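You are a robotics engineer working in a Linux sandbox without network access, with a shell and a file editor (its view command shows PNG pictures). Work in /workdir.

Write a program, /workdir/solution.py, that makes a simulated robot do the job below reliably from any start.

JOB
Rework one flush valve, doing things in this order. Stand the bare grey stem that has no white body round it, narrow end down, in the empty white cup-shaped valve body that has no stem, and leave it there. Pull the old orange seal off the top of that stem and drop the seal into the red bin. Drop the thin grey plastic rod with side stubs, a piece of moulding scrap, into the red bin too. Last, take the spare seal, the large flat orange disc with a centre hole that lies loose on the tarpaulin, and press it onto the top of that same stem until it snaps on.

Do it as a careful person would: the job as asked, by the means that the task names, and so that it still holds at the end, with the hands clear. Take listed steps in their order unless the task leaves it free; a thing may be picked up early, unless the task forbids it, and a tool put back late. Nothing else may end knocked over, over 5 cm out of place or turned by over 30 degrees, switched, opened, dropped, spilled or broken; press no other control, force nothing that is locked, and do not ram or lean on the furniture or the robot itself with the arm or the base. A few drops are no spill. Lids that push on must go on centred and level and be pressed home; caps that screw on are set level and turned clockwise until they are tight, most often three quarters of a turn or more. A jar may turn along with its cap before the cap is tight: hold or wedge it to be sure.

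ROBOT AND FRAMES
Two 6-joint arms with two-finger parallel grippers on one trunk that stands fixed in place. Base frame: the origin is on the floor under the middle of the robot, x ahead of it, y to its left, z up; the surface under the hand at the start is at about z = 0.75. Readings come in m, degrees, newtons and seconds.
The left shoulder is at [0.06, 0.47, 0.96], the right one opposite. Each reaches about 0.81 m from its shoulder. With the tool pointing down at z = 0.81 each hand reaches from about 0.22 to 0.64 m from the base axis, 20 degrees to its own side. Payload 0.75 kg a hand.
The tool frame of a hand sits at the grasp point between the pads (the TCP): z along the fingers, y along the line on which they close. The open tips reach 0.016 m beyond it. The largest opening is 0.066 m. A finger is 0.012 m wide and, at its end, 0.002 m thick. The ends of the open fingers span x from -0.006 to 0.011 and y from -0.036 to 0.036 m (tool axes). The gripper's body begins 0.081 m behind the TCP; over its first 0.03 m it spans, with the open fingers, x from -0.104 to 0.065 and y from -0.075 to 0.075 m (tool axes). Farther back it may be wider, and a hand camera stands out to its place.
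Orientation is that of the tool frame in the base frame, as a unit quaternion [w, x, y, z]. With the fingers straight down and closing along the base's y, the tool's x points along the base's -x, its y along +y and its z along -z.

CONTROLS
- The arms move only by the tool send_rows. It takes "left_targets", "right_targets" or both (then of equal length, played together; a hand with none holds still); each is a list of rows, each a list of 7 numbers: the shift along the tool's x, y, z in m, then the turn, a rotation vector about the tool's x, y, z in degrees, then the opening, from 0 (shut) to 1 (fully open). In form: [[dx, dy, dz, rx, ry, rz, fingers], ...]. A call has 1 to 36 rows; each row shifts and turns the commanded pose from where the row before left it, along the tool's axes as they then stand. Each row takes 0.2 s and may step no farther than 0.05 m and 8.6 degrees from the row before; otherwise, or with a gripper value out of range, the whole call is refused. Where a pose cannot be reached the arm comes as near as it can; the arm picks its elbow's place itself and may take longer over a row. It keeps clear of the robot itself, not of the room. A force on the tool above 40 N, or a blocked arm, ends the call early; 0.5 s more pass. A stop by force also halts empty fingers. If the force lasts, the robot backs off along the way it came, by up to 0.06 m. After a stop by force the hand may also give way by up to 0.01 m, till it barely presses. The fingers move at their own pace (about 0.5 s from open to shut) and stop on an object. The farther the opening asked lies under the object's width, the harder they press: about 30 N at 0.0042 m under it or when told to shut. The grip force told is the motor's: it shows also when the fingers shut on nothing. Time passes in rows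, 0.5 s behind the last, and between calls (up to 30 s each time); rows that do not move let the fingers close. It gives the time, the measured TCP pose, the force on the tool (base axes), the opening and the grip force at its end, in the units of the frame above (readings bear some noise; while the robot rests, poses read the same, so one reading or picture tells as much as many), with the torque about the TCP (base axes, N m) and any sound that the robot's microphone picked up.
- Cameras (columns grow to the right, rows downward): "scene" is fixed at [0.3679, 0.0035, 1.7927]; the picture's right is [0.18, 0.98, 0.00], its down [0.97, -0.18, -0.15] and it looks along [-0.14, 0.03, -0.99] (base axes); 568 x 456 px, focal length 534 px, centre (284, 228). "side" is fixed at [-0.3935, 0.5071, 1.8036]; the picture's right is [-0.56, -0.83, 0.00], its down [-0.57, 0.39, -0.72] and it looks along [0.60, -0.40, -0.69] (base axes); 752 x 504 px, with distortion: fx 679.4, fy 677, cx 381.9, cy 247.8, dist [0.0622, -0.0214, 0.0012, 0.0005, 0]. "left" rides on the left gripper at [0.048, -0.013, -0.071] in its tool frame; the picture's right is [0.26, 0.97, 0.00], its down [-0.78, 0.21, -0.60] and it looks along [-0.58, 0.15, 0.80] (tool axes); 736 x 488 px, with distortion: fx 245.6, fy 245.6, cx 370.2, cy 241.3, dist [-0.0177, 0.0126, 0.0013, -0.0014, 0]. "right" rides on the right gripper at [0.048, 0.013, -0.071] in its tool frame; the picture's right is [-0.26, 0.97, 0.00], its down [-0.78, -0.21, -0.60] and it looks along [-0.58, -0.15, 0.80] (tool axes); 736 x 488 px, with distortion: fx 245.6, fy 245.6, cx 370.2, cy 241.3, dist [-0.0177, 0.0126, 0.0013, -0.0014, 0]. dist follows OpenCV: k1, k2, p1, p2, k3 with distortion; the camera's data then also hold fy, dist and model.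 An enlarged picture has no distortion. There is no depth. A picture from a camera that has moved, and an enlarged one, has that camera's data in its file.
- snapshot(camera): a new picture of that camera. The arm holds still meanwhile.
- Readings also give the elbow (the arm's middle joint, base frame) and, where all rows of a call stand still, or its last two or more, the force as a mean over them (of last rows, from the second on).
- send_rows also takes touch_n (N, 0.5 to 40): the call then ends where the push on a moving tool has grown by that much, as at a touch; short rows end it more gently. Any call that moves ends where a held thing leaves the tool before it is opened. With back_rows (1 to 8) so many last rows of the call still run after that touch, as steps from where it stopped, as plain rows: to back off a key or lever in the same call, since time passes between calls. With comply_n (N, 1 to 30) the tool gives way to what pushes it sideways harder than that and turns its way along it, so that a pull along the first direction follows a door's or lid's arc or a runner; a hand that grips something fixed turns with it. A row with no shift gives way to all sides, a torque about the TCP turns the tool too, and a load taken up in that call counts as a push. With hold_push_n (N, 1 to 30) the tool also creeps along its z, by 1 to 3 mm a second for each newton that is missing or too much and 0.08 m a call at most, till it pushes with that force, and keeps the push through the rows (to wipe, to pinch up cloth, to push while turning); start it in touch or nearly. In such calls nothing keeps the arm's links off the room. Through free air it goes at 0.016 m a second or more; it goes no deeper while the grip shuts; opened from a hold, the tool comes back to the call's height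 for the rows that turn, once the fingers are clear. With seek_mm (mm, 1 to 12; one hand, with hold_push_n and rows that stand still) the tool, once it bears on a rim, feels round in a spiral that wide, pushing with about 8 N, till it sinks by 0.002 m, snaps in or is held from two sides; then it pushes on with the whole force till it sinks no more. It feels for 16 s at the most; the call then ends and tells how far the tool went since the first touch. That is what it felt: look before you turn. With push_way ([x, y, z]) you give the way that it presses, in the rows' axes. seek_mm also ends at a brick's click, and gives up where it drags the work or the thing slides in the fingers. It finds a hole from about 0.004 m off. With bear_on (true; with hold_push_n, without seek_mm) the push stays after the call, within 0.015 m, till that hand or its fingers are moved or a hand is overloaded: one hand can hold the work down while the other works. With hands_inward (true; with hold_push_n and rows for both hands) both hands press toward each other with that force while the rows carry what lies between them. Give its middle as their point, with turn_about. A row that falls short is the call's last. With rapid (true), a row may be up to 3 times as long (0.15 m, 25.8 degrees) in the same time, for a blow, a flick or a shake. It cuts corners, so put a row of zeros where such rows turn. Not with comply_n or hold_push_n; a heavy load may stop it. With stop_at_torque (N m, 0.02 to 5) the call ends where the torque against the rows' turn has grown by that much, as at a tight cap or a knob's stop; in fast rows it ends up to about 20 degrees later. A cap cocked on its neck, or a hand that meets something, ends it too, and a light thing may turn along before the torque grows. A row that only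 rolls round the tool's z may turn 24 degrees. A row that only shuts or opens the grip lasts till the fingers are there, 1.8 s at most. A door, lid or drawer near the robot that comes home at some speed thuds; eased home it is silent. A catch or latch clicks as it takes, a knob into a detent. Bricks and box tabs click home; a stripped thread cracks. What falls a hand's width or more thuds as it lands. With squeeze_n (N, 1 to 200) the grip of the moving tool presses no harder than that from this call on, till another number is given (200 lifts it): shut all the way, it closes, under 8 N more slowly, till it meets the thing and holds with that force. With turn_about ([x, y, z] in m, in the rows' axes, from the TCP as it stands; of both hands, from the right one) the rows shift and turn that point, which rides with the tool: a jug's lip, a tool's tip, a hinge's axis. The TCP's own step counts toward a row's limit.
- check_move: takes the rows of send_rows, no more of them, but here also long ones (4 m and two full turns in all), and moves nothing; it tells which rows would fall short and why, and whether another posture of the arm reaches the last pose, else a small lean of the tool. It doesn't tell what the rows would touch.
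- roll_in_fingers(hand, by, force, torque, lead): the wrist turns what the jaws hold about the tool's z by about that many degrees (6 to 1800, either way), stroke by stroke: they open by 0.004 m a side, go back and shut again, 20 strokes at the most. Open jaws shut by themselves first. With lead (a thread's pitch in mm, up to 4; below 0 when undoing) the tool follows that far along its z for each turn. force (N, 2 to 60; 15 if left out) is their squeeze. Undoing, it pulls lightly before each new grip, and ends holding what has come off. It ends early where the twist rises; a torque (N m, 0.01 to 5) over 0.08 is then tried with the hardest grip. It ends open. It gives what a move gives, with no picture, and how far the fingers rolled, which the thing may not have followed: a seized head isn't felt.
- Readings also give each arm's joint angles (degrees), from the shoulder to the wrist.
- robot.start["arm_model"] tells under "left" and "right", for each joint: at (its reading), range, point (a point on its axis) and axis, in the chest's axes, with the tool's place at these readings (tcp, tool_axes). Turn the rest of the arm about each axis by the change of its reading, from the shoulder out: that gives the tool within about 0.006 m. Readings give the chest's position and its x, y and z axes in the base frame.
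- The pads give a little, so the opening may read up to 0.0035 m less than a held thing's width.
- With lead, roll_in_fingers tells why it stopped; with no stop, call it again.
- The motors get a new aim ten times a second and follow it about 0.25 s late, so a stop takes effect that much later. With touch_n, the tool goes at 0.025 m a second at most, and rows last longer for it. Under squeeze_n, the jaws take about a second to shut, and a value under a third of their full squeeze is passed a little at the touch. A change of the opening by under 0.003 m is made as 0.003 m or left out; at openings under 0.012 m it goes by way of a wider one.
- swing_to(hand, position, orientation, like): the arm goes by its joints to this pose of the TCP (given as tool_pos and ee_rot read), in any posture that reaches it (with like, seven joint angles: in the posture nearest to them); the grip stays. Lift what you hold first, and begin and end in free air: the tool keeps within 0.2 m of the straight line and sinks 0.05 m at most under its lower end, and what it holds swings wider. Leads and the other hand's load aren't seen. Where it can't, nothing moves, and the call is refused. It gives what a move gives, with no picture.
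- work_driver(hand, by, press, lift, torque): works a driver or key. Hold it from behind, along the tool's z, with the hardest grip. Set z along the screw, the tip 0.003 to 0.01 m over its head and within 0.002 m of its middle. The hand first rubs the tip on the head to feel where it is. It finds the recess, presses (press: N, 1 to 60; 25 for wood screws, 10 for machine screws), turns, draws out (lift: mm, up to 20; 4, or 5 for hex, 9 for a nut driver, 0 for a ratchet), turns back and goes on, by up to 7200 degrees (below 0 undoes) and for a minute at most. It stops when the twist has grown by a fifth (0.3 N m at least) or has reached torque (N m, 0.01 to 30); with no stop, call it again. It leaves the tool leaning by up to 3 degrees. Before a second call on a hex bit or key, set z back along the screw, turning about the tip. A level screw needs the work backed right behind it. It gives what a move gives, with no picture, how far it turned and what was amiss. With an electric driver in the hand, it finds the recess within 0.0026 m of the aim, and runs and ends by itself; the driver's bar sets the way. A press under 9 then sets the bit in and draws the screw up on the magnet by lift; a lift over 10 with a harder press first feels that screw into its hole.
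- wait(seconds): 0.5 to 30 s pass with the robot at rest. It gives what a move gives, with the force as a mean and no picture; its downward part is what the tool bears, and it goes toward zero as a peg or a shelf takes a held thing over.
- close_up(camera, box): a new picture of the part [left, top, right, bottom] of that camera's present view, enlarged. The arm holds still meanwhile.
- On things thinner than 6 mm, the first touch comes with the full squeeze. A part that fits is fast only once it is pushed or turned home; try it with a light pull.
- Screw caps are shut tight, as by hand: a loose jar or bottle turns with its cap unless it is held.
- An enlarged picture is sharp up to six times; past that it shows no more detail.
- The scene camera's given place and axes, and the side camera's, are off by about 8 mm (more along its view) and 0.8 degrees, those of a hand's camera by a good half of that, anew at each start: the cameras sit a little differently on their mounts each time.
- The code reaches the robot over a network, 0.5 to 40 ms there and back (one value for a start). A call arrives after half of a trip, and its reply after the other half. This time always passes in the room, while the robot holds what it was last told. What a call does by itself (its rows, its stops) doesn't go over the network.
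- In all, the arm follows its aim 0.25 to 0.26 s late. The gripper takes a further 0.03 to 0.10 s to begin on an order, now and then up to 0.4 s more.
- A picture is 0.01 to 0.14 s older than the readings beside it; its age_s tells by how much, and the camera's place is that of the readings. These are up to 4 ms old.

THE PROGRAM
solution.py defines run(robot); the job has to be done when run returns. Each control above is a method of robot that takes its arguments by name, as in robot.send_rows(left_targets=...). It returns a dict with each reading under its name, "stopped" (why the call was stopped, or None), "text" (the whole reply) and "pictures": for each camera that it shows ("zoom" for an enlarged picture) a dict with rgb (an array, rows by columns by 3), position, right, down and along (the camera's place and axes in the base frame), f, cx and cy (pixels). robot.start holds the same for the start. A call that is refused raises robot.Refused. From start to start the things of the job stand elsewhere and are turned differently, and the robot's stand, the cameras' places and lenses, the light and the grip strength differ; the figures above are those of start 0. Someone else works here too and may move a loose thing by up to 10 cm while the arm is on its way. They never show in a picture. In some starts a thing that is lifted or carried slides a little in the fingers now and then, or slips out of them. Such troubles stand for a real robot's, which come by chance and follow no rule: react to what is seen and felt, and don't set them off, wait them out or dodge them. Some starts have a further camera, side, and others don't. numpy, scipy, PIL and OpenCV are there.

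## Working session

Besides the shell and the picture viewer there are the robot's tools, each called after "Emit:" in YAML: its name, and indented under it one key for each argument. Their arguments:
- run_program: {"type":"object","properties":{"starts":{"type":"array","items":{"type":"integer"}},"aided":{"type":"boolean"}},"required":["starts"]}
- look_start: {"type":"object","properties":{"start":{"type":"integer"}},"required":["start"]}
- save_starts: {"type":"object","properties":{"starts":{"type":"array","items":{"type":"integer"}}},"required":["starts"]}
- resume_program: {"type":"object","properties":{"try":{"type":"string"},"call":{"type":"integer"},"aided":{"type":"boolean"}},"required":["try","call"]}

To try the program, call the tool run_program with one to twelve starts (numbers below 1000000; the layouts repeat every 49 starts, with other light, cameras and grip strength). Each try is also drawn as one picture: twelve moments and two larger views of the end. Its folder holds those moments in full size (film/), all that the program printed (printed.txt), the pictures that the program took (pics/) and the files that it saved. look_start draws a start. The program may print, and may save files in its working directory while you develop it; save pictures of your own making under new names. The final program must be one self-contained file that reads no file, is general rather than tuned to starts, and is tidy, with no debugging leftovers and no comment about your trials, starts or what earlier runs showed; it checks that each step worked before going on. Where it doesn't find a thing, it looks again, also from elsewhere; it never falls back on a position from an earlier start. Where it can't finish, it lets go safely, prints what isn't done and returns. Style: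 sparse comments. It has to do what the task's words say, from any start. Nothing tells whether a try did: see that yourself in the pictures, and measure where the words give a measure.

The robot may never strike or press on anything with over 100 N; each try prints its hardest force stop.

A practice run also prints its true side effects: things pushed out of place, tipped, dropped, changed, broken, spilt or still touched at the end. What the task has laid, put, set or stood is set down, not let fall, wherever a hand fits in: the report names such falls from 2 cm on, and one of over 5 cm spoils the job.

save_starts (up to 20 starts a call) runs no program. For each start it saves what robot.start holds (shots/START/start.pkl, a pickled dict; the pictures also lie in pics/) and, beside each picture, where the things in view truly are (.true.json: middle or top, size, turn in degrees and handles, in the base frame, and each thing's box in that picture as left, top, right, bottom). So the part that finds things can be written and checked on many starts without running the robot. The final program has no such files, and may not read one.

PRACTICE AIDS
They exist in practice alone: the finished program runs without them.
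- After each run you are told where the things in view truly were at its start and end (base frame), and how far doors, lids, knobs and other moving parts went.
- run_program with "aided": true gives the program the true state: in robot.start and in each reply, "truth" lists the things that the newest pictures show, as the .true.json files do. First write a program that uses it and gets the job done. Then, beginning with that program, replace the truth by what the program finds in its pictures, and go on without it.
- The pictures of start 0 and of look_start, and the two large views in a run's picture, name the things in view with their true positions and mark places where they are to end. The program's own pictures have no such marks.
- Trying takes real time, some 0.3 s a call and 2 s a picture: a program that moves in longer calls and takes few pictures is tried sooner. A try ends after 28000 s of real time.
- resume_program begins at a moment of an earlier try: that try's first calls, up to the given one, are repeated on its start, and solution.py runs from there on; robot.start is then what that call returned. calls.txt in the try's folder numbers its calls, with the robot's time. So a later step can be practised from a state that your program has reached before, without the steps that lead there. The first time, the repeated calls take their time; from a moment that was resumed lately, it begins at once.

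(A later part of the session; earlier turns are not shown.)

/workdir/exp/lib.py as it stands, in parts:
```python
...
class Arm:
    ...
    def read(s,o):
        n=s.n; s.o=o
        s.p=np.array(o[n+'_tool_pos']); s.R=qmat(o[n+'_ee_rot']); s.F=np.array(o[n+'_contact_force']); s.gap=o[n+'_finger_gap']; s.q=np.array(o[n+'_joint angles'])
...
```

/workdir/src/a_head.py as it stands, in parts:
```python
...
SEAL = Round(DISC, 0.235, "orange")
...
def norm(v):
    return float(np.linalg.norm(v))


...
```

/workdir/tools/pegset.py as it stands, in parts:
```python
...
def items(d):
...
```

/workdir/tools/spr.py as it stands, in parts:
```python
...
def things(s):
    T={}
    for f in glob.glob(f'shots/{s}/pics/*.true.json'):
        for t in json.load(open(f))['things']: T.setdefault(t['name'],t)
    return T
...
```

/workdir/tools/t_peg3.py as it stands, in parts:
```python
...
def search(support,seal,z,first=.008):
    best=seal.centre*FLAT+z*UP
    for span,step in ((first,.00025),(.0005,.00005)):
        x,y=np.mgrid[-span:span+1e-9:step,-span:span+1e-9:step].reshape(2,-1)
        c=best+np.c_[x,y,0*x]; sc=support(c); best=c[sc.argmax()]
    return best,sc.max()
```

Emit:
run_program:
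  starts: [1283,1284,1285,1286,1287,1288,1289,1290,1291,1292,1293,1294]

```text
start 1283: the program ran to its end; ended at 482 s after 534 calls; force stops 0; side effects: none; picture: runs/082_start1283/film.png
truly, at the start (base frame, m): pull-out valve stem middle [0.43, 0.08, 0.869], turned -90.0 degrees; take-apart flush valve middle [0.35, 0.22, 0.809], turned -90.0 degrees; orange seal middle [0.43, 0.08, 0.985], turned -90.0 degrees; reject bin middle [0.32, -0.17, 0.812], turned 0.0 degrees; plastic sprue middle [0.237, 0.098, 0.753], turned -73.0 degrees; rubber washer middle [0.507, -0.136, 0.778], turned 122.0 degrees; rubber washer middle [0.527, -0.113, 0.79], turned 25.0 degrees; rubber washer middle [0.514, -0.142, 0.778], turned 87.0 degrees; rubber washer middle [0.538, -0.105, 0.789], turned 144.0 degrees; rubber washer middle [0.521, -0.152, 0.779], turned 82.0 degrees; rubber washer middle [0.527, -0.161, 0.779], turned -179.0 degrees; spare seal middle [0.5, 0.2, 0.752], turned -90.0 degrees; rubber washer middle [0.536, -0.173, 0.778], turned -121.0 degrees; rubber washer middle [0.589, -0.134, 0.806], turned -51.0 degrees; rubber washer middle [0.548, -0.183, 0.776], turned -64.0 degrees; rubber washer middle [0.562, -0.139, 0.774], turned -118.0 degrees
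truly, at the end (base frame, m): pull-out valve stem middle [0.347, 0.223, 0.869], turned -86.0 degrees; take-apart flush valve middle [0.346, 0.222, 0.809], turned -97.0 degrees; orange seal middle [0.326, -0.147, 0.756], turned -110.0 degrees; reject bin middle [0.32, -0.17, 0.812], turned 0.0 degrees; plastic sprue middle [0.293, -0.199, 0.757], turned -79.0 degrees; spare seal middle [0.347, 0.223, 0.985], turned -144.0 degrees; finished flush valve middle [0.428, 0.627, 0.809], turned -170.0 degrees; valve stem middle [0.423, 0.621, 0.807], slid to 0.0015 (shut 0.0, open -0.032); rubber washer middle [0.43, 0.744, 0.87], turned -111.0 degrees; valve base middle [0.433, 0.742, 0.872], turned -111.0 degrees; valve base middle [0.482, 0.697, 0.837], turned -170.0 degrees; valve base middle [0.547, -0.347, 0.784], turned 131.0 degrees
truly, parts that move: valve stem slides from 0 (shut) to -32 (open) mm: 1.5 at the start, 0.4 to 1.5 on the way, 1.5 at the end
Trouble: the sprue had to be raked into the open first.
Done.
Done.

start 1284: the program ran to its end; ended at 471 s after 558 calls; force stops 0; side effects: none; picture: runs/082_start1284/film.png
truly, at the start (base frame, m): pull-out valve stem middle [0.48, 0.13, 0.869], turned -90.0 degrees; take-apart flush valve middle [0.4, 0.27, 0.809], turned -90.0 degrees; orange seal middle [0.48, 0.13, 0.985], turned -90.0 degrees; reject bin middle [0.37, -0.12, 0.812], turned 0.0 degrees; plastic sprue middle [0.341, 0.186, 0.753], turned 13.0 degrees; rubber washer middle [0.557, -0.086, 0.778], turned 122.0 degrees; rubber washer middle [0.577, -0.063, 0.79], turned 25.0 degrees; rubber washer middle [0.564, -0.092, 0.778], turned 87.0 degrees; rubber washer middle [0.588, -0.054, 0.789],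 turned 144.0 degrees; rubber washer middle [0.571, -0.102, 0.779], turned 82.0 degrees; rubber washer middle [0.577, -0.11, 0.779], turned -179.0 degrees; rubber washer middle [0.586, -0.123, 0.778], turned -121.0 degrees
truly, at the end (base frame, m): pull-out valve stem middle [0.408, 0.268, 0.869], turned -79.0 degrees; take-apart flush valve middle [0.408, 0.268, 0.809], turned -91.0 degrees; orange seal middle [0.355, -0.104, 0.756], turned -93.0 degrees; reject bin middle [0.37, -0.12, 0.813], turned 0.0 degrees; plastic sprue middle [0.35, -0.101, 0.761], turned 126.0 degrees; spare seal middle [0.408, 0.268, 0.985], turned -21.0 degrees; finished flush valve middle [0.478, 0.677, 0.809], turned -170.0 degrees; valve stem middle [0.473, 0.671, 0.807], slid to 0.0015 (shut 0.0, open -0.032)
truly, parts that move: valve stem slides from 0 (shut) to -32 (open) mm: 1.5 at the start, 0.4 to 1.5 on the way, 1.5 at the end
Done.
Done.

start 1285: the program ran to its end; ended at 385 s after 442 calls; force stops 0; side effects: none; picture: runs/082_start1285/film.png
truly, at the start (base frame, m): pull-out valve stem middle [0.43, 0.08, 0.869], turned -90.0 degrees; take-apart flush valve middle [0.35, 0.22, 0.809], turned -90.0 degrees; orange seal middle [0.43, 0.08, 0.985], turned -90.0 degrees; reject bin middle [0.32, -0.17, 0.812], turned 0.0 degrees; plastic sprue middle [0.363, 0.109, 0.753], turned -80.0 degrees; rubber washer middle [0.527, -0.113, 0.79], turned 25.0 degrees; rubber washer middle [0.507, -0.136, 0.778], turned 122.0 degrees; rubber washer middle [0.538, -0.104, 0.789], turned 144.0 degrees; rubber washer middle [0.514, -0.142, 0.778], turned 87.0 degrees; rubber washer middle [0.521, -0.152, 0.779], turned 82.0 degrees; rubber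 washer middle [0.527, -0.16, 0.779], turned -179.0 degrees; rubber washer middle [0.536, -0.173, 0.778], turned -121.0 degrees; rubber washer middle [0.589, -0.134, 0.806], turned -51.0 degrees; rubber washer middle [0.562, -0.139, 0.774], turned -118.0 degrees; rubber washer middle [0.548, -0.183, 0.776], turned -64.0 degrees; spare seal middle [0.5, 0.2, 0.752], turned -90.0 degrees
truly, at the end (base frame, m): pull-out valve stem middle [0.353, 0.224, 0.869], turned -85.0 degrees; take-apart flush valve middle [0.353, 0.223, 0.809], turned -96.0 degrees; orange seal middle [0.322, -0.135, 0.756], turned -107.0 degrees; reject bin middle [0.32, -0.17, 0.812], turned 0.0 degrees; plastic sprue middle [0.325, -0.146, 0.761], turned -64.0 degrees; spare seal middle [0.353, 0.224, 0.985], turned -130.0 degrees; finished flush valve middle [0.428, 0.627, 0.809], turned -170.0 degrees; valve stem middle [0.423, 0.621, 0.807], slid to 0.0015 (shut 0.0, open -0.032); rubber washer middle [0.43, 0.744, 0.87], turned -111.0 degrees; valve base middle [0.433, 0.743, 0.872], turned -111.0 degrees; valve base middle [0.482, 0.698, 0.837], turned -170.0 degrees; valve base middle [0.547, -0.347, 0.784], turned 131.0 degrees
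truly, parts that move: valve stem slides from 0 (shut) to -32 (open) mm: 1.5 at the start, 0.4 to 1.5 on the way, 1.5 at the end
Done.
Done.

start 1286: the program ran to its end; ended at 324 s after 342 calls; force stops 0; side effects: none; picture: runs/082_start1286/film.png
truly, at the start (base frame, m): pull-out valve stem middle [0.48, 0.03, 0.869], turned -90.0 degrees; take-apart flush valve middle [0.4, 0.17, 0.809], turned -90.0 degrees; orange seal middle [0.48, 0.03, 0.985], turned -90.0 degrees; reject bin middle [0.37, -0.22, 0.812], turned 0.0 degrees; plastic sprue middle [0.264, 0.009, 0.753], turned 133.0 degrees; spare seal middle [0.55, 0.15, 0.752], turned -90.0 degrees; rubber washer middle [0.557, -0.186, 0.778], turned 122.0 degrees; rubber washer middle [0.577, -0.163, 0.79], turned 25.0 degrees; rubber washer middle [0.564, -0.192, 0.778], turned 87.0 degrees; rubber washer middle [0.588, -0.154, 0.789], turned 144.0 degrees; rubber washer middle [0.571, -0.202, 0.779], turned 82.0 degrees; rubber washer middle [0.577, -0.21, 0.779], turned -179.0 degrees
truly, at the end (base frame, m): pull-out valve stem middle [0.397, 0.176, 0.869], turned -85.0 degrees; take-apart flush valve middle [0.398, 0.176, 0.809], turned -91.0 degrees; orange seal middle [0.369, -0.24, 0.756], turned -110.0 degrees; reject bin middle [0.37, -0.22, 0.813], turned 0.0 degrees; plastic sprue middle [0.367, -0.254, 0.761], turned -68.0 degrees; spare seal middle [0.397, 0.176, 0.985], turned -53.0 degrees; finished flush valve middle [0.478, 0.577, 0.809], turned -170.0 degrees; valve stem middle [0.473, 0.571, 0.807], slid to 0.0015 (shut 0.0, open -0.032); rubber washer middle [0.48, 0.694, 0.87], turned -111.0 degrees; valve base middle [0.483, 0.693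, 0.872], turned -111.0 degrees; valve base middle [0.532, 0.648, 0.837], turned -170.0 degrees; valve stem middle [0.398, 0.735, 0.827], slid to -0.0023 (shut 0.0, open -0.032); finished flush valve middle [0.408, 0.731, 0.832], turned -111.0 degrees
truly, parts that move: valve stem slides from 0 (shut) to -32 (open) mm: 1.5 at the start, -2.3 to 1.5 on the way, -2.3 at the end
Done.
Done.

start 1287: the program ran to its end; ended at 390 s after 460 calls; force stops 0; side effects: none; picture: runs/082_start1287/film.png
truly, at the start (base frame, m): pull-out valve stem middle [0.43, 0.13, 0.869], turned -90.0 degrees; take-apart flush valve middle [0.35, 0.27, 0.809], turned -90.0 degrees; orange seal middle [0.43, 0.13, 0.985], turned -90.0 degrees; reject bin middle [0.32, -0.12, 0.812], turned 0.0 degrees; plastic sprue middle [0.237, 0.094, 0.753], turned -14.0 degrees; rubber washer middle [0.507, -0.086, 0.778], turned 122.0 degrees; rubber washer middle [0.527, -0.063, 0.79], turned 25.0 degrees; rubber washer middle [0.514, -0.092, 0.778], turned 87.0 degrees; rubber washer middle [0.538, -0.054, 0.789], turned 144.0 degrees; rubber washer middle [0.521, -0.102, 0.779], turned 82.0 degrees; rubber washer middle [0.527, -0.11, 0.779], turned -179.0 degrees; rubber washer middle [0.536, -0.123, 0.778], turned -121.0 degrees; rubber washer middle [0.589, -0.084, 0.806], turned -51.0 degrees; rubber washer middle [0.548, -0.133, 0.776], turned -64.0 degrees; rubber washer middle [0.562, -0.089, 0.774], turned -118.0 degrees; rubber washer middle [0.577, -0.1, 0.771], turned -98.0 degrees
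truly, at the end (base frame, m): pull-out valve stem middle [0.352, 0.273, 0.869], turned -79.0 degrees; take-apart flush valve middle [0.351, 0.273, 0.809], turned -91.0 degrees; orange seal middle [0.288, -0.102, 0.756], turned -102.0 degrees; reject bin middle [0.32, -0.12, 0.812], turned 0.0 degrees; plastic sprue middle [0.272, -0.107, 0.761], turned 111.0 degrees; spare seal middle [0.352, 0.273, 0.985], turned -143.0 degrees; finished flush valve middle [0.428, 0.677, 0.809], turned -170.0 degrees; valve stem middle [0.423, 0.671, 0.807], slid to 0.0015 (shut 0.0, open -0.032)
truly, parts that move: valve stem slides from 0 (shut) to -32 (open) mm: 1.5 at the start, 0.4 to 1.5 on the way, 1.5 at the end
Done.
Done.

start 1288: the program ran to its end; ended at 427 s after 503 calls; force stops 0; side effects: none; picture: runs/082_start1288/film.png
truly, at the start (base frame, m): pull-out valve stem middle [0.43, 0.13, 0.869], turned -90.0 degrees; take-apart flush valve middle [0.35, 0.27, 0.809], turned -90.0 degrees; orange seal middle [0.43, 0.13, 0.985], turned -90.0 degrees; reject bin middle [0.32, -0.12, 0.812], turned 0.0 degrees; plastic sprue middle [0.259, 0.163, 0.753], turned 50.0 degrees; spare seal middle [0.5, 0.25, 0.752], turned -90.0 degrees
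truly, at the end (base frame, m): pull-out valve stem middle [0.35, 0.268, 0.869], turned -82.0 degrees; take-apart flush valve middle [0.349, 0.268, 0.809], turned -93.0 degrees; orange seal middle [0.309, -0.087, 0.756], turned -106.0 degrees; reject bin middle [0.32, -0.12, 0.812], turned 0.0 degrees; plastic sprue middle [0.306, -0.091, 0.761], turned 119.0 degrees; spare seal middle [0.35, 0.268, 0.985], turned -148.0 degrees; finished flush valve middle [0.428, 0.677, 0.809], turned -170.0 degrees; valve stem middle [0.423, 0.671, 0.807], slid to 0.0015 (shut 0.0, open -0.032)
truly, parts that move: valve stem slides from 0 (shut) to -32 (open) mm: 1.5 at the start, 0.4 to 1.5 on the way, 1.5 at the end
Done.
Done.

start 1289: the program ran to its end; ended at 371 s after 422 calls; force stops 0; side effects: none; picture: runs/082_start1289/film.png
truly, at the start (base frame, m): pull-out valve stem middle [0.43, 0.08, 0.869], turned -90.0 degrees; take-apart flush valve middle [0.35, 0.22, 0.809], turned -90.0 degrees; orange seal middle [0.43, 0.08, 0.985], turned -90.0 degrees; reject bin middle [0.32, -0.17, 0.812], turned 0.0 degrees; plastic sprue middle [0.328, 0.126, 0.753], turned 7.0 degrees; spare seal middle [0.5, 0.2, 0.752], turned -90.0 degrees; rubber washer middle [0.527, -0.113, 0.79], turned 25.0 degrees; rubber washer middle [0.507, -0.136, 0.778], turned 122.0 degrees; rubber washer middle [0.514, -0.142, 0.778], turned 87.0 degrees; rubber washer middle [0.538, -0.105, 0.789], turned 144.0 degrees; rubber washer middle [0.521, -0.152, 0.779], turned 82.0 degrees; rubber washer middle [0.527, -0.161, 0.779], turned -179.0 degrees; rubber washer middle [0.536, -0.173, 0.778], turned -121.0 degrees; rubber washer middle [0.589, -0.134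, 0.806], turned -51.0 degrees; rubber washer middle [0.548, -0.183, 0.776], turned -64.0 degrees; rubber washer middle [0.562, -0.139, 0.774], turned -118.0 degrees
truly, at the end (base frame, m): pull-out valve stem middle [0.356, 0.224, 0.869], turned -83.0 degrees; take-apart flush valve middle [0.355, 0.223, 0.809], turned -94.0 degrees; orange seal middle [0.301, -0.145, 0.756], turned -106.0 degrees; reject bin middle [0.32, -0.17, 0.812], turned 0.0 degrees; plastic sprue middle [0.308, -0.14, 0.761], turned -73.0 degrees; spare seal middle [0.356, 0.224, 0.985], turned -158.0 degrees; finished flush valve middle [0.428, 0.627, 0.809], turned -170.0 degrees; valve stem middle [0.423, 0.621, 0.807], slid to 0.0015 (shut 0.0, open -0.032); rubber washer middle [0.43, 0.744, 0.87], turned -111.0 degrees; valve base middle [0.433, 0.742, 0.872], turned -111.0 degrees; valve base middle [0.482, 0.697, 0.837], turned -170.0 degrees; rubber washer middle [0.48, 0.694, 0.836], turned -170.0 degrees; valve base middle [0.547, -0.347, 0.784], turned 131.0 degrees
truly, parts that move: valve stem slides from 0 (shut) to -32 (open) mm: 1.5 at the start, 0.4 to 1.5 on the way, 1.5 at the end
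Done.
Done.

start 1290: the program ran to its end; ended at 584 s after 686 calls; force stops 0; side effects: none; picture: runs/082_start1290/film.png
truly, at the start (base frame, m): pull-out valve stem middle [0.53, 0.08, 0.869], turned -90.0 degrees; take-apart flush valve middle [0.45, 0.22, 0.809], turned -90.0 degrees; orange seal middle [0.53, 0.08, 0.985], turned -90.0 degrees; reject bin middle [0.42, -0.17, 0.812], turned 0.0 degrees; plastic sprue middle [0.394, 0.119, 0.753], turned -121.0 degrees
truly, at the end (base frame, m): pull-out valve stem middle [0.453, 0.22, 0.869], turned -84.0 degrees; take-apart flush valve middle [0.452, 0.219, 0.809], turned -95.0 degrees; orange seal middle [0.419, -0.141, 0.756], turned -96.0 degrees; reject bin middle [0.42, -0.17, 0.812], turned 0.0 degrees; plastic sprue middle [0.498, -0.195, 0.757], turned -75.0 degrees; spare seal middle [0.453, 0.22, 0.985], turned -106.0 degrees; finished flush valve middle [0.528, 0.627, 0.809], turned -170.0 degrees; valve stem middle [0.523, 0.621, 0.807], slid to 0.0015 (shut 0.0, open -0.032)
truly, parts that move: valve stem slides from 0 (shut) to -32 (open) mm: 1.5 at the start, 0.4 to 1.5 on the way, 1.5 at the end
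Done.
Done.

start 1291: the program ran to its end; ended at 364 s after 385 calls; force stops 0; side effects: none; picture: runs/082_start1291/film.png
truly, at the start (base frame, m): pull-out valve stem middle [0.48, 0.03, 0.869], turned -90.0 degrees; take-apart flush valve middle [0.4, 0.17, 0.809], turned -90.0 degrees; orange seal middle [0.48, 0.03, 0.985], turned -90.0 degrees; reject bin middle [0.37, -0.22, 0.812], turned 0.0 degrees; plastic sprue middle [0.318, 0.011, 0.753], turned 14.0 degrees; spare seal middle [0.55, 0.15, 0.752], turned -90.0 degrees; rubber washer middle [0.557, -0.186, 0.778], turned 122.0 degrees
truly, at the end (base frame, m): pull-out valve stem middle [0.404, 0.174, 0.869], turned -85.0 degrees; take-apart flush valve middle [0.403, 0.175, 0.809], turned -90.0 degrees; orange seal middle [0.372, -0.251, 0.756], turned -110.0 degrees; reject bin middle [0.37, -0.22, 0.812], turned 0.0 degrees; plastic sprue middle [0.379, -0.28, 0.761], turned -72.0 degrees; spare seal middle [0.404, 0.174, 0.985], turned -55.0 degrees; finished flush valve middle [0.478, 0.577, 0.809], turned -170.0 degrees; valve stem middle [0.473, 0.571, 0.807], slid to 0.0015 (shut 0.0, open -0.032); rubber washer middle [0.48, 0.694, 0.87], turned -111.0 degrees; valve base middle [0.483, 0.693, 0.872], turned -111.0 degrees; valve base middle [0.532, 0.648, 0.837], turned -170.0 degrees; valve stem middle [0.398, 0.735, 0.827], slid to -0.0023 (shut 0.0, open -0.032); finished flush valve middle [0.408, 0.731, 0.832], turned -111.0 degrees
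truly, parts that move: valve stem slides from 0 (shut) to -32 (open) mm: 1.5 at the start, -2.3 to 1.5 on the way, -2.3 at the end
Done.
Done.

start 1292: the program ran to its end; ended at 452 s after 514 calls; force stops 0; side effects: none; picture: runs/082_start1292/film.png
truly, at the start (base frame, m): pull-out valve stem middle [0.43, 0.08, 0.869], turned -90.0 degrees; take-apart flush valve middle [0.35, 0.22, 0.809], turned -90.0 degrees; orange seal middle [0.43, 0.08, 0.985], turned -90.0 degrees; reject bin middle [0.32, -0.17, 0.812], turned 0.0 degrees; plastic sprue middle [0.257, 0.072, 0.753], turned -4.0 degrees; rubber washer middle [0.527, -0.113, 0.79], turned 25.0 degrees; rubber washer middle [0.507, -0.136, 0.778], turned 122.0 degrees; rubber washer middle [0.538, -0.104, 0.789], turned 144.0 degrees; rubber washer middle [0.514, -0.142, 0.778], turned 87.0 degrees; rubber washer middle [0.521, -0.152, 0.779], turned 82.0 degrees; rubber washer middle [0.527, -0.16, 0.779], turned -179.0 degrees; spare seal middle [0.5, 0.2, 0.752], turned -90.0 degrees; rubber washer middle [0.536, -0.173, 0.778], turned -121.0 degrees; rubber washer middle [0.589, -0.134, 0.806], turned -51.0 degrees; rubber washer middle [0.562, -0.139, 0.774], turned -118.0 degrees; rubber washer middle [0.548, -0.183, 0.776], turned -64.0 degrees
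truly, at the end (base frame, m): pull-out valve stem middle [0.346, 0.222, 0.869], turned -83.0 degrees; take-apart flush valve middle [0.346, 0.222, 0.809], turned -93.0 degrees; orange seal middle [0.306, -0.135, 0.756], turned -107.0 degrees; reject bin middle [0.32, -0.17, 0.813], turned 0.0 degrees; plastic sprue middle [0.308, -0.136, 0.761], turned 114.0 degrees; spare seal middle [0.346, 0.222, 0.985], turned -131.0 degrees; finished flush valve middle [0.428, 0.627, 0.809], turned -170.0 degrees; valve stem middle [0.423, 0.621, 0.807], slid to 0.0015 (shut 0.0, open -0.032); rubber washer middle [0.43, 0.744, 0.87], turned -111.0 degrees; valve base middle [0.433, 0.743, 0.872], turned -111.0 degrees; valve base middle [0.482, 0.698, 0.837], turned -170.0 degrees; rubber washer middle [0.48, 0.695, 0.836], turned -170.0 degrees; valve base middle [0.547, -0.347, 0.784], turned 131.0 degrees
truly, parts that move: valve stem slides from 0 (shut) to -32 (open) mm: 1.5 at the start, 0.4 to 1.5 on the way, 1.5 at the end
Done.
Done.

start 1293: the program ran to its end; ended at 387 s after 427 calls; force stops 0; side effects: none; picture: runs/082_start1293/film.png
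truly, at the start (base frame, m): pull-out valve stem middle [0.43, 0.08, 0.869], turned -90.0 degrees; take-apart flush valve middle [0.35, 0.22, 0.809], turned -90.0 degrees; orange seal middle [0.43, 0.08, 0.985], turned -90.0 degrees; reject bin middle [0.32, -0.17, 0.812], turned 0.0 degrees; plastic sprue middle [0.357, 0.024, 0.753], turned 172.0 degrees; rubber washer middle [0.527, -0.113, 0.79], turned 25.0 degrees; spare seal middle [0.5, 0.2, 0.752], turned -90.0 degrees; rubber washer middle [0.507, -0.136, 0.778], turned 122.0 degrees; rubber washer middle [0.538, -0.104, 0.789], turned 144.0 degrees; rubber washer middle [0.514, -0.142, 0.778], turned 87.0 degrees; rubber washer middle [0.521, -0.152, 0.779], turned 82.0 degrees; rubber washer middle [0.527, -0.16, 0.779], turned -179.0 degrees; rubber washer middle [0.536, -0.173, 0.778], turned -121.0 degrees; rubber washer middle [0.589, -0.134, 0.806], turned -51.0 degrees; rubber washer middle [0.562, -0.139, 0.774], turned -118.0 degrees; rubber washer middle [0.548, -0.183, 0.776], turned -64.0 degrees
truly, at the end (base frame, m): pull-out valve stem middle [0.353, 0.223, 0.869], turned -83.0 degrees; take-apart flush valve middle [0.353, 0.223, 0.809], turned -94.0 degrees; orange seal middle [0.304, -0.129, 0.756], turned -108.0 degrees; reject bin middle [0.32, -0.17, 0.812], turned 0.0 degrees; plastic sprue middle [0.318, -0.157, 0.761], turned -66.0 degrees; spare seal middle [0.353, 0.223, 0.985], turned -174.0 degrees; finished flush valve middle [0.428, 0.627, 0.809], turned -170.0 degrees; valve stem middle [0.423, 0.621, 0.807], slid to 0.0015 (shut 0.0, open -0.032); rubber washer middle [0.43, 0.744, 0.87], turned -111.0 degrees; valve base middle [0.433, 0.743, 0.872], turned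 -111.0 degrees; valve base middle [0.547, -0.347, 0.784], turned 131.0 degrees; valve base middle [0.482, 0.698, 0.837], turned -170.0 degrees
truly, parts that move: valve stem slides from 0 (shut) to -32 (open) mm: 1.5 at the start, 0.4 to 1.5 on the way, 1.5 at the end
Done.
Done.

start 1294: the program ran to its end; ended at 797 s after 932 calls; force stops 0; side effects: spare seal was dropped, not set down; picture: runs/082_start1294/film.png
truly, at the start (base frame, m): pull-out valve stem middle [0.48, 0.03, 0.869], turned -90.0 degrees; take-apart flush valve middle [0.4, 0.17, 0.809], turned -90.0 degrees; orange seal middle [0.48, 0.03, 0.985], turned -90.0 degrees; reject bin middle [0.37, -0.22, 0.812], turned 0.0 degrees; plastic sprue middle [0.378, 0.019, 0.753], turned -91.0 degrees; rubber washer middle [0.557, -0.186, 0.778], turned 122.0 degrees; rubber washer middle [0.577, -0.163, 0.79], turned 25.0 degrees; rubber washer middle [0.564, -0.192, 0.778], turned 87.0 degrees
truly, at the end (base frame, m): pull-out valve stem middle [0.404, 0.18, 0.869], turned -86.0 degrees; take-apart flush valve middle [0.404, 0.179, 0.809], turned -90.0 degrees; orange seal middle [0.39, -0.201, 0.756], turned -111.0 degrees; reject bin middle [0.37, -0.22, 0.812], turned 0.0 degrees; plastic sprue middle [0.354, -0.193, 0.76], turned -58.0 degrees; spare seal middle [0.404, 0.18, 0.985], turned 35.0 degrees; finished flush valve middle [0.478, 0.577, 0.809], turned -170.0 degrees; valve stem middle [0.473, 0.571, 0.807], slid to 0.0015 (shut 0.0, open -0.032); rubber washer middle [0.48, 0.694, 0.87], turned -111.0 degrees; valve base middle [0.483, 0.693, 0.872], turned -111.0 degrees; valve base middle [0.532, 0.648, 0.837], turned -170.0 degrees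; rubber washer middle [0.53, 0.645, 0.836], turned -170.0 degrees; valve stem middle [0.398, 0.735, 0.827], slid to -0.0023 (shut 0.0, open -0.032)
truly, parts that move: valve stem slides from 0 (shut) to -32 (open) mm: 1.5 at the start, -2.3 to 1.5 on the way, -2.3 at the end
Trouble: the left arm was stopped: stopped in row 3 (left hand): the held thing left the tool; the commanded pose is now the measured one.
Trouble: the spare seal was upside down.
Trouble: the left arm was stopped: stopped in row 1 (left hand): the held thing left the tool; the commanded pose is now the measured one.
Trouble: the left arm was stopped: stopped in row 3 (left hand): the held thing left the tool; the commanded pose is now the measured one.
Done.
Done.
```

```bash
cd /workdir && grep -n "Trouble\|step done" runs/082_start1294/trace.txt | cut -c1-110; n=$(grep -n "Trouble" runs/082_start1294/trace.txt | head -1 | cut -d: -f1); sed -n "$((n-14)),$((n+8))p" runs/082_start1294/trace.txt | sed 's/  */ /g' | cut -c1-200
```

```text
109:Trouble: the left arm was stopped: stopped in row 3 (left hand): the held thing left the tool; the command
226:Trouble: the spare seal was upside down.
246:Trouble: the left arm was stopped: stopped in row 1 (left hand): the held thing left the tool; the command
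269:Trouble: the left arm was stopped: stopped in row 3 (left hand): the held thing left the tool; the command
 241.2 L track [0.5544 0.2034 0.8871] err [-1.3 0.4 -3.4] off [ -1.5 4.6 -17.3] F [-16.4 9. 1.4]
 241.2 L locate SPARE [0.5481 0.1469 0.7503] d [-5.6 -0.3 -1.7] n [-1. 0.] fit 1.00
 247.1 L track [0.5488 0.1438 0.8254] err [ 1.1 -0.8 -0.2] off [ -1.9 6.7 -18.2] F [-18.7 12.3 1.7]
 247.1 L locate SPARE [0.5491 0.1452 0.7505] d [ 0.9 -1.7 0.2] n [ 0.2 -0.3] fit 1.00
 249.7 L track [0.5497 0.1421 0.7956] err [ 0.4 -0.8 1.2] off [ -5.1 11.2 -23.3] F [ 4.4 -2. 5.8]
 249.7 L locate SPARE [0.5489 0.1458 0.7505] d [-0.2 0.6 0. ] n [-0.1 0.5] fit 1.00
 251.3 L track [0.5495 0.1428 0.7816] err [ 0.2 0.1 -0.7] off [ -4.7 12.2 -21.4] F [-3. 2.3 4.7]
 257.1 L bear at [-0.1 0. 0.4] free 4.8 F [-20.9 12.7 11.7] off [ -3.8 11.8 -27.3]
 260.6 L ease [0.5489 0.1429 0.7663] F [-1.3 0.1 -0.1]
 262.2 L fingers 0 0.0558 [0.5486 0.1436 0.7661] F [12.7 -7.4 0.6] G 32.8
 262.2 L ease [0.5486 0.1436 0.7661] F [12.7 -7.4 0.6]
 265.6 L track [0.5486 0.1436 0.7961] err [0.3 1.5 0.4] off [3.5 4.5 6.3] F [-0.9 0.7 -8. ]
 278.6 TEXT call 283 heard: thud
 278.6 TEXT call 283 stopped in row 3 (left hand): the held thing left the tool; the commanded pose is now the measured one
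Trouble: the left arm was stopped: stopped in row 3 (left hand): the held thing left the tool; the commanded pose is now the measured one.
 279.3 L ease [0.5542 0.3032 1.0446] F [-16.6 5.3 -9.8]
 281.0 L fingers 1 0.0658 [0.5536 0.3035 1.0483] F [-10.2 2.5 -3.9] G 0.1
 281.0 L recovered at call 285 load None
 283.9 L glance spare[0.568 0.2527 0.752 ]
 283.9 L grasp clear 0.067 cost 0.00 gap 0.066 z [ 0. 0. -1.] y [0.4198 0.9076 0. ] entry [-50. 86.6 274. ]
 293.4 L track [0.5577 0.2633 0.886 ] err [-0.2 -1.7 -1.1] off [ 0.6 -1.1 -4.8] F [-17.8 8.8 -0.4]
 293.4 L locate SPARE [0.5703 0.2318 0.7519] d [-3.1 -0.8 -0.1] n [ 0.4 -0.4] fit 1.00
 297.9 L track [0.5731 0.2305 0.8259] err [ 1. 0.4 -0.1] off [-2.6 -2. -5.3] F [-22.6 12.6 0.2]
```

```bash
cd /workdir && sed -n "120,300p" runs/082_start1294/trace.txt | grep -v "ease\|locate SPARE" | sed 's/  */ /g; s/; the commanded.*//; s/ off \[[^]]*\]//' | cut -c1-125 | awk 'NR<12 || NR>66'
```

```text
 301.8 L track [0.5731 0.2308 0.781 ] err [ 0.4 -0.1 1.8] F [ 2.7 -1.3 5.1]
 306.1 L bear at [0.2 0.1 0.1] free 5.5 F [ 2.5 -2.4 12. ]
 311.3 L fingers 0 0.0566 [0.573 0.2319 0.7655] F [13.2 -6.5 -0.3] G 32.7
 314.9 L track [0.573 0.2319 0.7955] err [ 2.6 -1. 3.7] F [ 25.1 -10.6 -5.9]
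 324.1 L track [0.5262 0.3179 1.04 ] err [ 0.3 -0.1 1.5] F [ 0.4 -0.8 -8.1]
 324.1 L locate SEAL [0.5241 0.3191 1.0271] d [0.1 1.2 0.1] n [-1.6 0.6] fit 0.95
 324.1 L vantage [51.4 61.3 80. ]
 326.3 L locate FLANGE [0.4011 0.1693 0.9647] d [-5.3 -0.5 1.7] n [-1. -1.5] fit 0.99
 326.3 L locate SEAL [0.4607 0.2303 1.0326] d [ 0. -0. 0.] n [1.9 0.8] fit 0.95
 331.1 L track [0.406 0.1674 1.0323] err [-0.3 0.2 -0.6] F [ 16.9 -15. 6.3]
 336.5 L track [0.4079 0.1667 1.0103] err [-0.9 -0.2 1.6] F [-5.6 6.2 -1.2]
 427.5 L nudge [-0. -0. -2.] at [407.6 166.1 999.3] F [ 9.7 -9.8 29.5]
 428.2 L nudge [-0. -0. -2.] at [407.7 165.9 999.3] F [10.6 -9.6 32.4]
 sunk
 430.4 L locate SEAL [0.4033 0.1702 0.9851] d [ 0. -0. 0.1] n [-0.3 0.7] fit 0.94
 sunk
 432.0 L fingers 1 0.066 [0.4051 0.1684 0.9904] F [-4.9 4.9 -0.8] G 0.0
 432.0 L locate SEAL [0.405 0.1708 0.9839] d [2.2 0.2 7.7] n [0. 0.] fit 0.65
 433.7 L track [0.4063 0.1697 0.9904] err [-0.2 -0. 0. ] F [-5.3 4.3 0.2]
 433.7 L locate SEAL [0.4044 0.1706 0.9842] d [-0.6 -0.1 0.3] n [0. 0.] fit 0.64
 445.7 L track [0.4061 0.1692 0.9984] err [0.7 0.5 1.7] F [-5.2 6.2 -6.5]
 445.7 L locate SEAL [0.4045 0.1706 0.9841] d [ 0.1 -0.1 -0.1] n [0. 0.] fit 0.66
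 449.6 L track [0.4075 0.1692 1.0351] err [0.5 0.5 1. ] F [-5.4 6.5 -8.4]
 449.6 L let go
 454.2 L locate SEAL [0.4037 0.172 0.9793] d [-0.1 2.5 -6.7] n [1.7 1.4] fit 1.00
 456.9 L track [0.4242 0.1954 1.0186] err [1.2 1.3 0.4] F [20.2 -8.8 3.3]
 456.9 L locate SEAL [0.4026 0.1725 0.9796] d [-1.1 0.5 0.3] n [-0.7 -0.5] fit 1.00
 458.9 L track [0.4144 0.186 1. ] err [-0.4 -0.2 -0.6] F [20.7 -8.2 2.2]
 458.9 L locate SEAL [0.4019 0.1728 0.9794] d [-0.7 0.3 -0.2] n [-0.1 -0. ] fit 1.00
 461.8 L track [0.4065 0.1781 0.9842] err [0.4 0.5 0.1] F [18.1 -8.8 1.9]
 463.3 L fingers 0 0.0566 [0.4064 0.1784 0.9843] F [16.8 -9.1 2.1] G 33.4
 466.2 L track [0.4064 0.1784 1.0143] err [ 0. -0.5 0.3] F [ 0.6 -1.4 -8.1]
 467.1 L track [0.4064 0.1784 1.0343] err [ 0.5 -0.8 -0.3] F [ 0.2 -1.4 -7.8]
 467.1 L grasp clear 0.072 cost 4.96 gap 0.066 z [ 0.056 -0.741 -0.6691] y [0.9972 0.0753 0. ] entry [ 0. 0. 273.3]
 481.7 L track [0.5348 0.2493 0.8267] err [ 0.7 0.2 -1.2] F [3.2 0.9 4.9]
 491.4 L bear at [-0.2 0.6 -6.4] free 6.2 F [-15.9 4.4 11.3]
 507.6 L fingers 1.0 0.0655 [0.5335 0.2801 0.7619] F [15.9 1.8 -2.2] G 0.0
 510.9 L track [0.5335 0.2801 0.7919] err [ 1.3 -0.2 0.9] F [ 7.7 -1.4 -8.5]
 519.2 L track [0.5348 0.2493 1.04 ] err [ 1.7 -0.5 -0.7] F [ 0.6 0.2 -7.9]
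Trouble: the spare seal was upside down.
 521.2 L fingers 1 0.066 [0.5374 0.2483 1.0562] F [ 0.8 -0.5 -7.2] G 0.1
 521.2 L recovered at call 586 load None
 527.5 L glance spare[0.5441 0.2669 0.752 ]
 527.5 L grasp clear 0.052 cost 0.00 gap 0.066 z [ 0. 0. -1.] y [0.3815 0.9244 0. ] entry [ 0. 50. 274.]
 536.9 L track [0.5436 0.2889 0.886 ] err [1.8 0.2 0.3] F [ 2.7 -0.4 5.5]
 541.5 L track [0.5445 0.276 0.8259] err [ 0.4 0.6 -0.1] F [ 3.6 -0.3 5.6]
 543.8 L track [0.543 0.2766 0.7952] err [-0.4 -0.4 -0.9] F [-0.2 0.9 4.7]
 546.0 L track [0.5424 0.2763 0.7814] err [-0.7 1. -1.7] F [ 1.6 -1.1 4.2]
 551.0 L bear at [ 0.7 -0.9 -0.1] free 6.1 F [-3. 0.9 11.5]
 555.4 L fingers 0 0.0562 [0.5418 0.2759 0.7656] F [-4.2 2.6 -0.1] G 32.9
 558.7 L track [0.5418 0.2759 0.7956] err [-1.1 0.7 -1.9] F [-1.1 0.5 -8.8]
 563.3 TEXT call 631 heard: thud
 563.3 TEXT call 631 stopped in row 1 (left hand): the held thing left the tool
Trouble: the left arm was stopped: stopped in row 1 (left hand): the held thing left the tool
 567.1 L track [0.5437 0.2968 0.9349] err [0.7 0.5 0.8] F [17. -7.3 -0.4]
 571.4 L track [0.5436 0.3205 1.04 ] err [ 0.1 -0.8 5.1] F [16. -5.9 5.4]
 573.1 L fingers 1 0.0658 [0.5441 0.32 1.0473] F [16.5 -6.8 7.1] G 0.0
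 573.1 L recovered at call 641 load None
 575.2 L glance spare[0.5455 0.2913 0.752 ]
 575.2 L grasp clear 0.066 cost 0.00 gap 0.066 z [ 0. 0. -1.] y [0.3454 0.9385 0. ] entry [ 0. 50. 274.]
 584.8 L track [0.5458 0.3097 0.886 ] err [-0.4 -1. 0.1] F [ 3.3 -0.1 5.1]
 589.4 L track [0.546 0.2966 0.826 ] err [-0.8 -0.3 -1.4] F [0.3 0.2 5.6]
 591.6 L track [0.5441 0.2955 0.795 ] err [ 0.2 0. -0.6] F [ 4.1 -1.2 6. ]
 593.2 L track [0.5436 0.2949 0.7811] err [-1. -0.4 -0.2] F [ 4.3 -1.6 6.1]
 599.2 L bear at [ 2.3 -0.8 0.2] free 6.1 F [-10.7 2.9 12.7]
 604.4 L fingers 0 0.0564 [0.5438 0.2953 0.7655] F [ 9.2 -4.8 1.9] G 33.4
 607.6 L track [0.5438 0.2953 0.7955] err [ 0.5 0.3 -1.2] F [-0.8 0. -9.3]
 614.5 TEXT call 686 heard: thud
 614.5 TEXT call 686 stopped in row 3 (left hand): the held thing left the tool
Trouble: the left arm was stopped: stopped in row 3 (left hand): the held thing left the tool
 618.8 L track [0.5462 0.3285 1.0221] err [0.1 0. 0.9] F [-20.6 6.9 -8.6]
 621.4 L fingers 1 0.0658 [0.5288 0.333 1.0585] F [17.1 -5.1 5.5] G 0.0
 621.4 L recovered at call 694 load None
 623.8 L glance spare[0.5455 0.3011 0.752 ]
 623.8 L grasp clear 0.039 cost 0.00 gap 0.066 z [ 0. 0. -1.] y [0.3213 0.947 0. ] entry [ 0. 50. 274.]
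 633.9 L track [0.5459 0.3236 0.886 ] err [ 1.4 -0.6 -1.6] F [2.6 0. 5.5]
 637.8 L track [0.5474 0.3151 0.8264] err [ 0.4 -0.6 0.1] F [ 3.8 -0.6 5. ]
 640.0 L track [0.546 0.314 0.7952] err [ 1. -0.1 0.6] F [ 3.9 -1.4 5.3]
 641.6 L track [0.5455 0.3137 0.7813] err [-0.3 -0.4 1.1] F [ 2.7 -0.8 5.1]
 646.6 L bear at [0.8 0.3 0.2] free 5.1 F [ 1.4 -1.7 10.6]
 651.1 L fingers 0 0.056 [0.5436 0.3143 0.7655] F [ 9.9 -2.9 0.5] G 32.9
 654.5 L track [0.5436 0.3143 0.7955] err [0.6 0.3 0.4] F [-0.6 1.4 -9.7]
 665.5 L track [0.5459 0.3552 1.04 ] err [0.7 0.2 6.5] F [ 2.3 -0.1 5.3]
 665.5 L locate SEAL [0.5444 0.3563 1.0318] d [-1.5 0.5 -0.4] n [-1.7 0.1] fit 0.93
 665.5 L vantage [51.4 61.3 80. ]
 668.2 L locate FLANGE [0.4014 0.1692 0.9646] d [-2.4 -0.4 1.5] n [-1.4 -1.7] fit 0.98
 668.2 L locate SEAL [0.4575 0.2307 1.0321] d [ 0. -0. 0.1] n [2. 0.6] fit 0.93
 673.0 L track [0.4047 0.1676 1.0326] err [-0.6 0.2 1.4] F [ 15.4 -14.2 6.7]
 678.3 L track [0.4064 0.1669 1.0106] err [-0.4 -0.4 0.3] F [-13.6 12.5 -7.1]
 678.3 L locate SEAL [0.4039 0.1683 0.9963] d [ 0. 0. -0.] n [0.1 0.1] fit 0.94
 peg [-1.2 1.4 -8.5]
 683.8 L track [0.4047 0.1679 1.0086] err [-0.2 -0.4 0.7] F [ 6.8 -7.6 -0.8]
 683.8 L locate SEAL [0.4023 0.1693 0.9948] d [-0. 0. 0.] n [ 0.3 -0.1] fit 0.93
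 peg [ 0.4 0.5 -7. ]
 694.9 L bear at [ 1.6 -0.7 -1. ] free 4 F [ 5.3 -4.6 16.2]
```

```bash
cd /workdir && cat > tools/falls.py <<'E'
import glob,re,sys,numpy as np,collections
from tools.spr import things
pos={k:tuple(things(k)['take-apart flush valve']['centre'][:2]) for k in range(49)}
cnt=collections.defaultdict(lambda:[set(),set()])
for d in sorted(glob.glob('runs/*_start*')):
    n=int(d[5:8]); s=int(d.split('start')[1])
    if n<40: continue
    try: P=open(d+'/printed.txt').read()
    except: continue
    try: L=open(d+'/trace.txt').read().splitlines()
    except: L=[]
    key=tuple(np.round(pos[s%49],2).tolist())
    if 'Done' in P or 'left the tool' in P: cnt[key][0].add(s)
    for i,l in enumerate(L):
        if 'TEXT' in l and 'left the tool' in l:
            cnt[key][1].add(s)
            g=[x for x in L[:i] if 'fingers 0 ' in x and ' L ' in x]; gr=[x for x in L[:i] if 'grasp clear' in x]
            nx=next((x for x in L[i+1:] if ' L ' in x and '[' in x),'')
            z=re.search(r' z \[([^]]*)\]',gr[-1]).group(1).split() if gr else ''
            print(d[5:],'L%d'%(s%49),'dt %.0f'%(float(l.split()[0])-float(g[-1].split()[0])) if g else '',re.sub(r' +',' ',g[-1][18:55]) if g else '','pitch %.0f'%np.degrees(np.arccos(-float(z[2]))) if z else '','at',re.sub(r' +',' ',re.search(r'\[[^]]*\]',nx).group(0)) if nx else '')
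for k,v in cnt.items(): print(k,len(v[0]),sorted(v[1]))
E
python3 - <<'E'
exec(open('tools/falls.py').read())
E
```

```text
041_start983 L3 dt 25  0.0564 [0.3522 0.2213 0.9991] F [ 3. pitch 25 at [0.3668 0.1862 1.0176]
045_start1131 L4 dt 3  0.0559 [0.501 0.2541 0.7635] F [ 1. pitch 10 at [0.4997 0.255 0.785 ]
045_start1131 L4 dt 5  0.0558 [0.4997 0.2544 0.7634] F [ 1. pitch 10 at [0.5021 0.2535 0.8313]
045_start1133 L6 dt 58  0.0559 [0.5022 0.1994 0.7675] F [-5. pitch 0 at [0.3971 0.2209 1.0786]
045_start1150 L23 dt 111  0.0556 [0.5964 0.1939 0.7692] F [ 19 pitch 20 at [0.3525 0.3567 1.1247]
045_start1161 L34 dt 21  0.056 [0.4997 0.1955 0.7659] F [0.6  pitch 0 at [0.3787 0.1963 1.0552]
045_start1161 L34 dt 96  0.0563 [ 0.3709 -0.0107 0.7693] F [ pitch 25 at [0.3044 0.4353 1.1457]
064_start1199 L23 dt 16  0.0561 [0.609 0.2443 0.7669] F [13. pitch 5 at [0.5036 0.2978 1.0818]
064_start1199 L23 dt 25  0.0558 [0.5865 0.2402 0.7655] F [ 4. pitch 5 at [0.4302 0.2532 1.0318]
065_start1207 L31 dt 4  0.0559 [0.5005 0.2012 0.7659] F [ 1. pitch 5 at [0.5003 0.202 0.7928]
065_start1208 L32 dt 21  0.0565 [0.5488 0.1951 0.7673] F [ 2. pitch 10 at [0.4459 0.2211 1.0818]
074_start1231 L6 dt 18  0.0559 [0.5005 0.1997 0.7672] F [ 1. pitch 0 at [0.4005 0.2464 1.0648]
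074_start1236 L11 dt 16  0.0559 [0.4969 0.1979 0.7653] F [ 0. pitch 5 at [0.4702 0.2621 1.0765]
074_start1236 L11 dt 106  0.0564 [0.4867 0.3196 0.7659] F [1.3 pitch 0 at [0.3488 0.2158 1.0132]
074_start1241 L16 dt 17  0.0563 [0.5982 0.1978 0.7666] F [-0. pitch 15 at [0.5076 0.2743 1.0864]
074_start1241 L16 dt 15  0.0559 [0.5689 0.2894 0.7668] F [-3. pitch 5 at [0.5057 0.2736 1.0772]
076_start1245 L20 dt 19  0.056 [0.5495 0.1435 0.7666] F [-4.  pitch 10 at [0.4304 0.24 1.0714]
077_start1245 L20 dt 11  0.0558 [0.5491 0.1437 0.7663] F [-14 pitch 10 at [0.5507 0.2286 0.9204]
077_start1245 L20 dt 22  0.0562 [0.5557 0.2055 0.769 ] F [-10 pitch 0 at [0.3857 0.2528 1.043 ]
077_start1245 L20 dt 28  0.056 [0.5039 0.2434 0.7668] F [-6.  pitch 0 at [0.3911 0.2272 1.066 ]
077_start1245 L20 dt 4  0.056 [0.4998 0.2407 0.766 ] F [-4.2 pitch 0 at [0.4981 0.2426 0.7773]
077_start1245 L20 dt 30  0.056 [0.5005 0.2409 0.7657] F [ 1.9 pitch 0 at [0.4919 0.2303 1.0575]
082_start1294 L20 dt 16  0.0558 [0.5486 0.1436 0.7661] F [12. pitch 10 at [0.5542 0.3032 1.0446]
082_start1294 L20 dt 8  0.0562 [0.5418 0.2759 0.7656] F [-4. pitch 0 at [0.5437 0.2968 0.9049]
082_start1294 L20 dt 10  0.0564 [0.5438 0.2953 0.7655] F [ 9. pitch 0 at [0.5462 0.3285 0.9721]
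(0.35, 0.22) 63 [983, 1133, 1161, 1207, 1231, 1236]
(0.35, 0.27) 33 [1131]
(0.45, 0.22) 14 [1150, 1199, 1241]
(0.4, 0.27) 5 []
(0.4, 0.17) 11 [1245, 1294]
(0.4, 0.22) 4 [1208]
```

```bash
cd /workdir && python3 - <<'E'
import glob,re,numpy as np
fall={983,1133,1161,1207,1231,1236,1131,1150,1199,1241,1245,1294,1208}
rows=[]
for d in sorted(glob.glob('runs/*_start*')):
    n=int(d[5:8]); s=int(d.split('start')[1])
    if n<45: continue
    try: L=open(d+'/trace.txt').read().splitlines()
    except: continue
    k=next((i for i,l in enumerate(L) if ' L fingers 0 ' in l),None)
    if k is None or float(L[k].split()[0])>80: continue
    l=next((x for x in L[k:] if 'locate SEAL' in x and ' d [' in x),None)
    if not l: continue
    dd=np.array(re.search(r' d \[([^]]*)\]',l).group(1).split(),float); nn=np.array(re.search(r' n \[([^]]*)\]',l).group(1).split(),float)
    rows.append((s in fall,d[5:],dd,nn,L[k].split()[-1]))
for f,d,dd,nn,G in rows:
    if f or np.linalg.norm(dd)>2.5: print('FALL' if f else '    ',d,dd,nn,'G',G)
o=np.array([r[2] for r in rows if not r[0]]); print(len(o),o.mean(0).round(2),o.std(0).round(2), np.percentile([float(r[4]) for r in rows if not r[0]],[0,25,50,75,100]))
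E
```

```text
FALL 045_start1131 [-0.  -0.2  0.7] [ 0.2 -0.2] G 0.9]
FALL 045_start1133 [-0.1 -0.6  0.6] [ 0.2 -0.9] G 1.2]
FALL 045_start1150 [1.1 1.6 0.2] [-2.   0.9] G 0.5]
FALL 045_start1161 [ 0.  0. -0.] [-0.2 -0.6] G 5.6]
FALL 064_start1199 [ 1.3 -0.5  0. ] [-1.8  1.9] G 4.1]
FALL 065_start1207 [ 0.1 -0.5  0.2] [ 0.1 -1.4] G 0.9]
FALL 065_start1208 [-0.2  0.   0.1] [-0.  0.] G -0.2]
FALL 073_start1231 [-0.   0.   0.4] [ 0.  -0.5] G 5.9]
FALL 074_start1231 [ 0.6  0.1 -0.3] [-0.  -0.3] G 1.1]
FALL 074_start1236 [ 0.8 -0.7 -0.2] [ 0.3 -0.2] G 1.8]
FALL 074_start1241 [ 0.8 -0.2  0.1] [-0.2  0.1] G 1.1]
FALL 076_start1231 [ 0.2  0.1 -0.3] [ 0.4 -0.4] G -0.1]
FALL 076_start1241 [ 1.2 -1.3  0.8] [-1.   0.8] G 2.5]
FALL 076_start1245 [0.5 0.6 0. ] [ 0.2 -0.7] G -0.7]
FALL 078_start1245 [ 1.4 -0.1 -0.1] [ 0.1 -0.3] G 33.3
FALL 082_start1294 [ 0.3 -1.8  0.3] [-0.1 -0.3] G 33.1Traceback (most recent call last):
  File "<stdin>", line 17, in <module>
ValueError: could not convert string to float: '0.2]'
```

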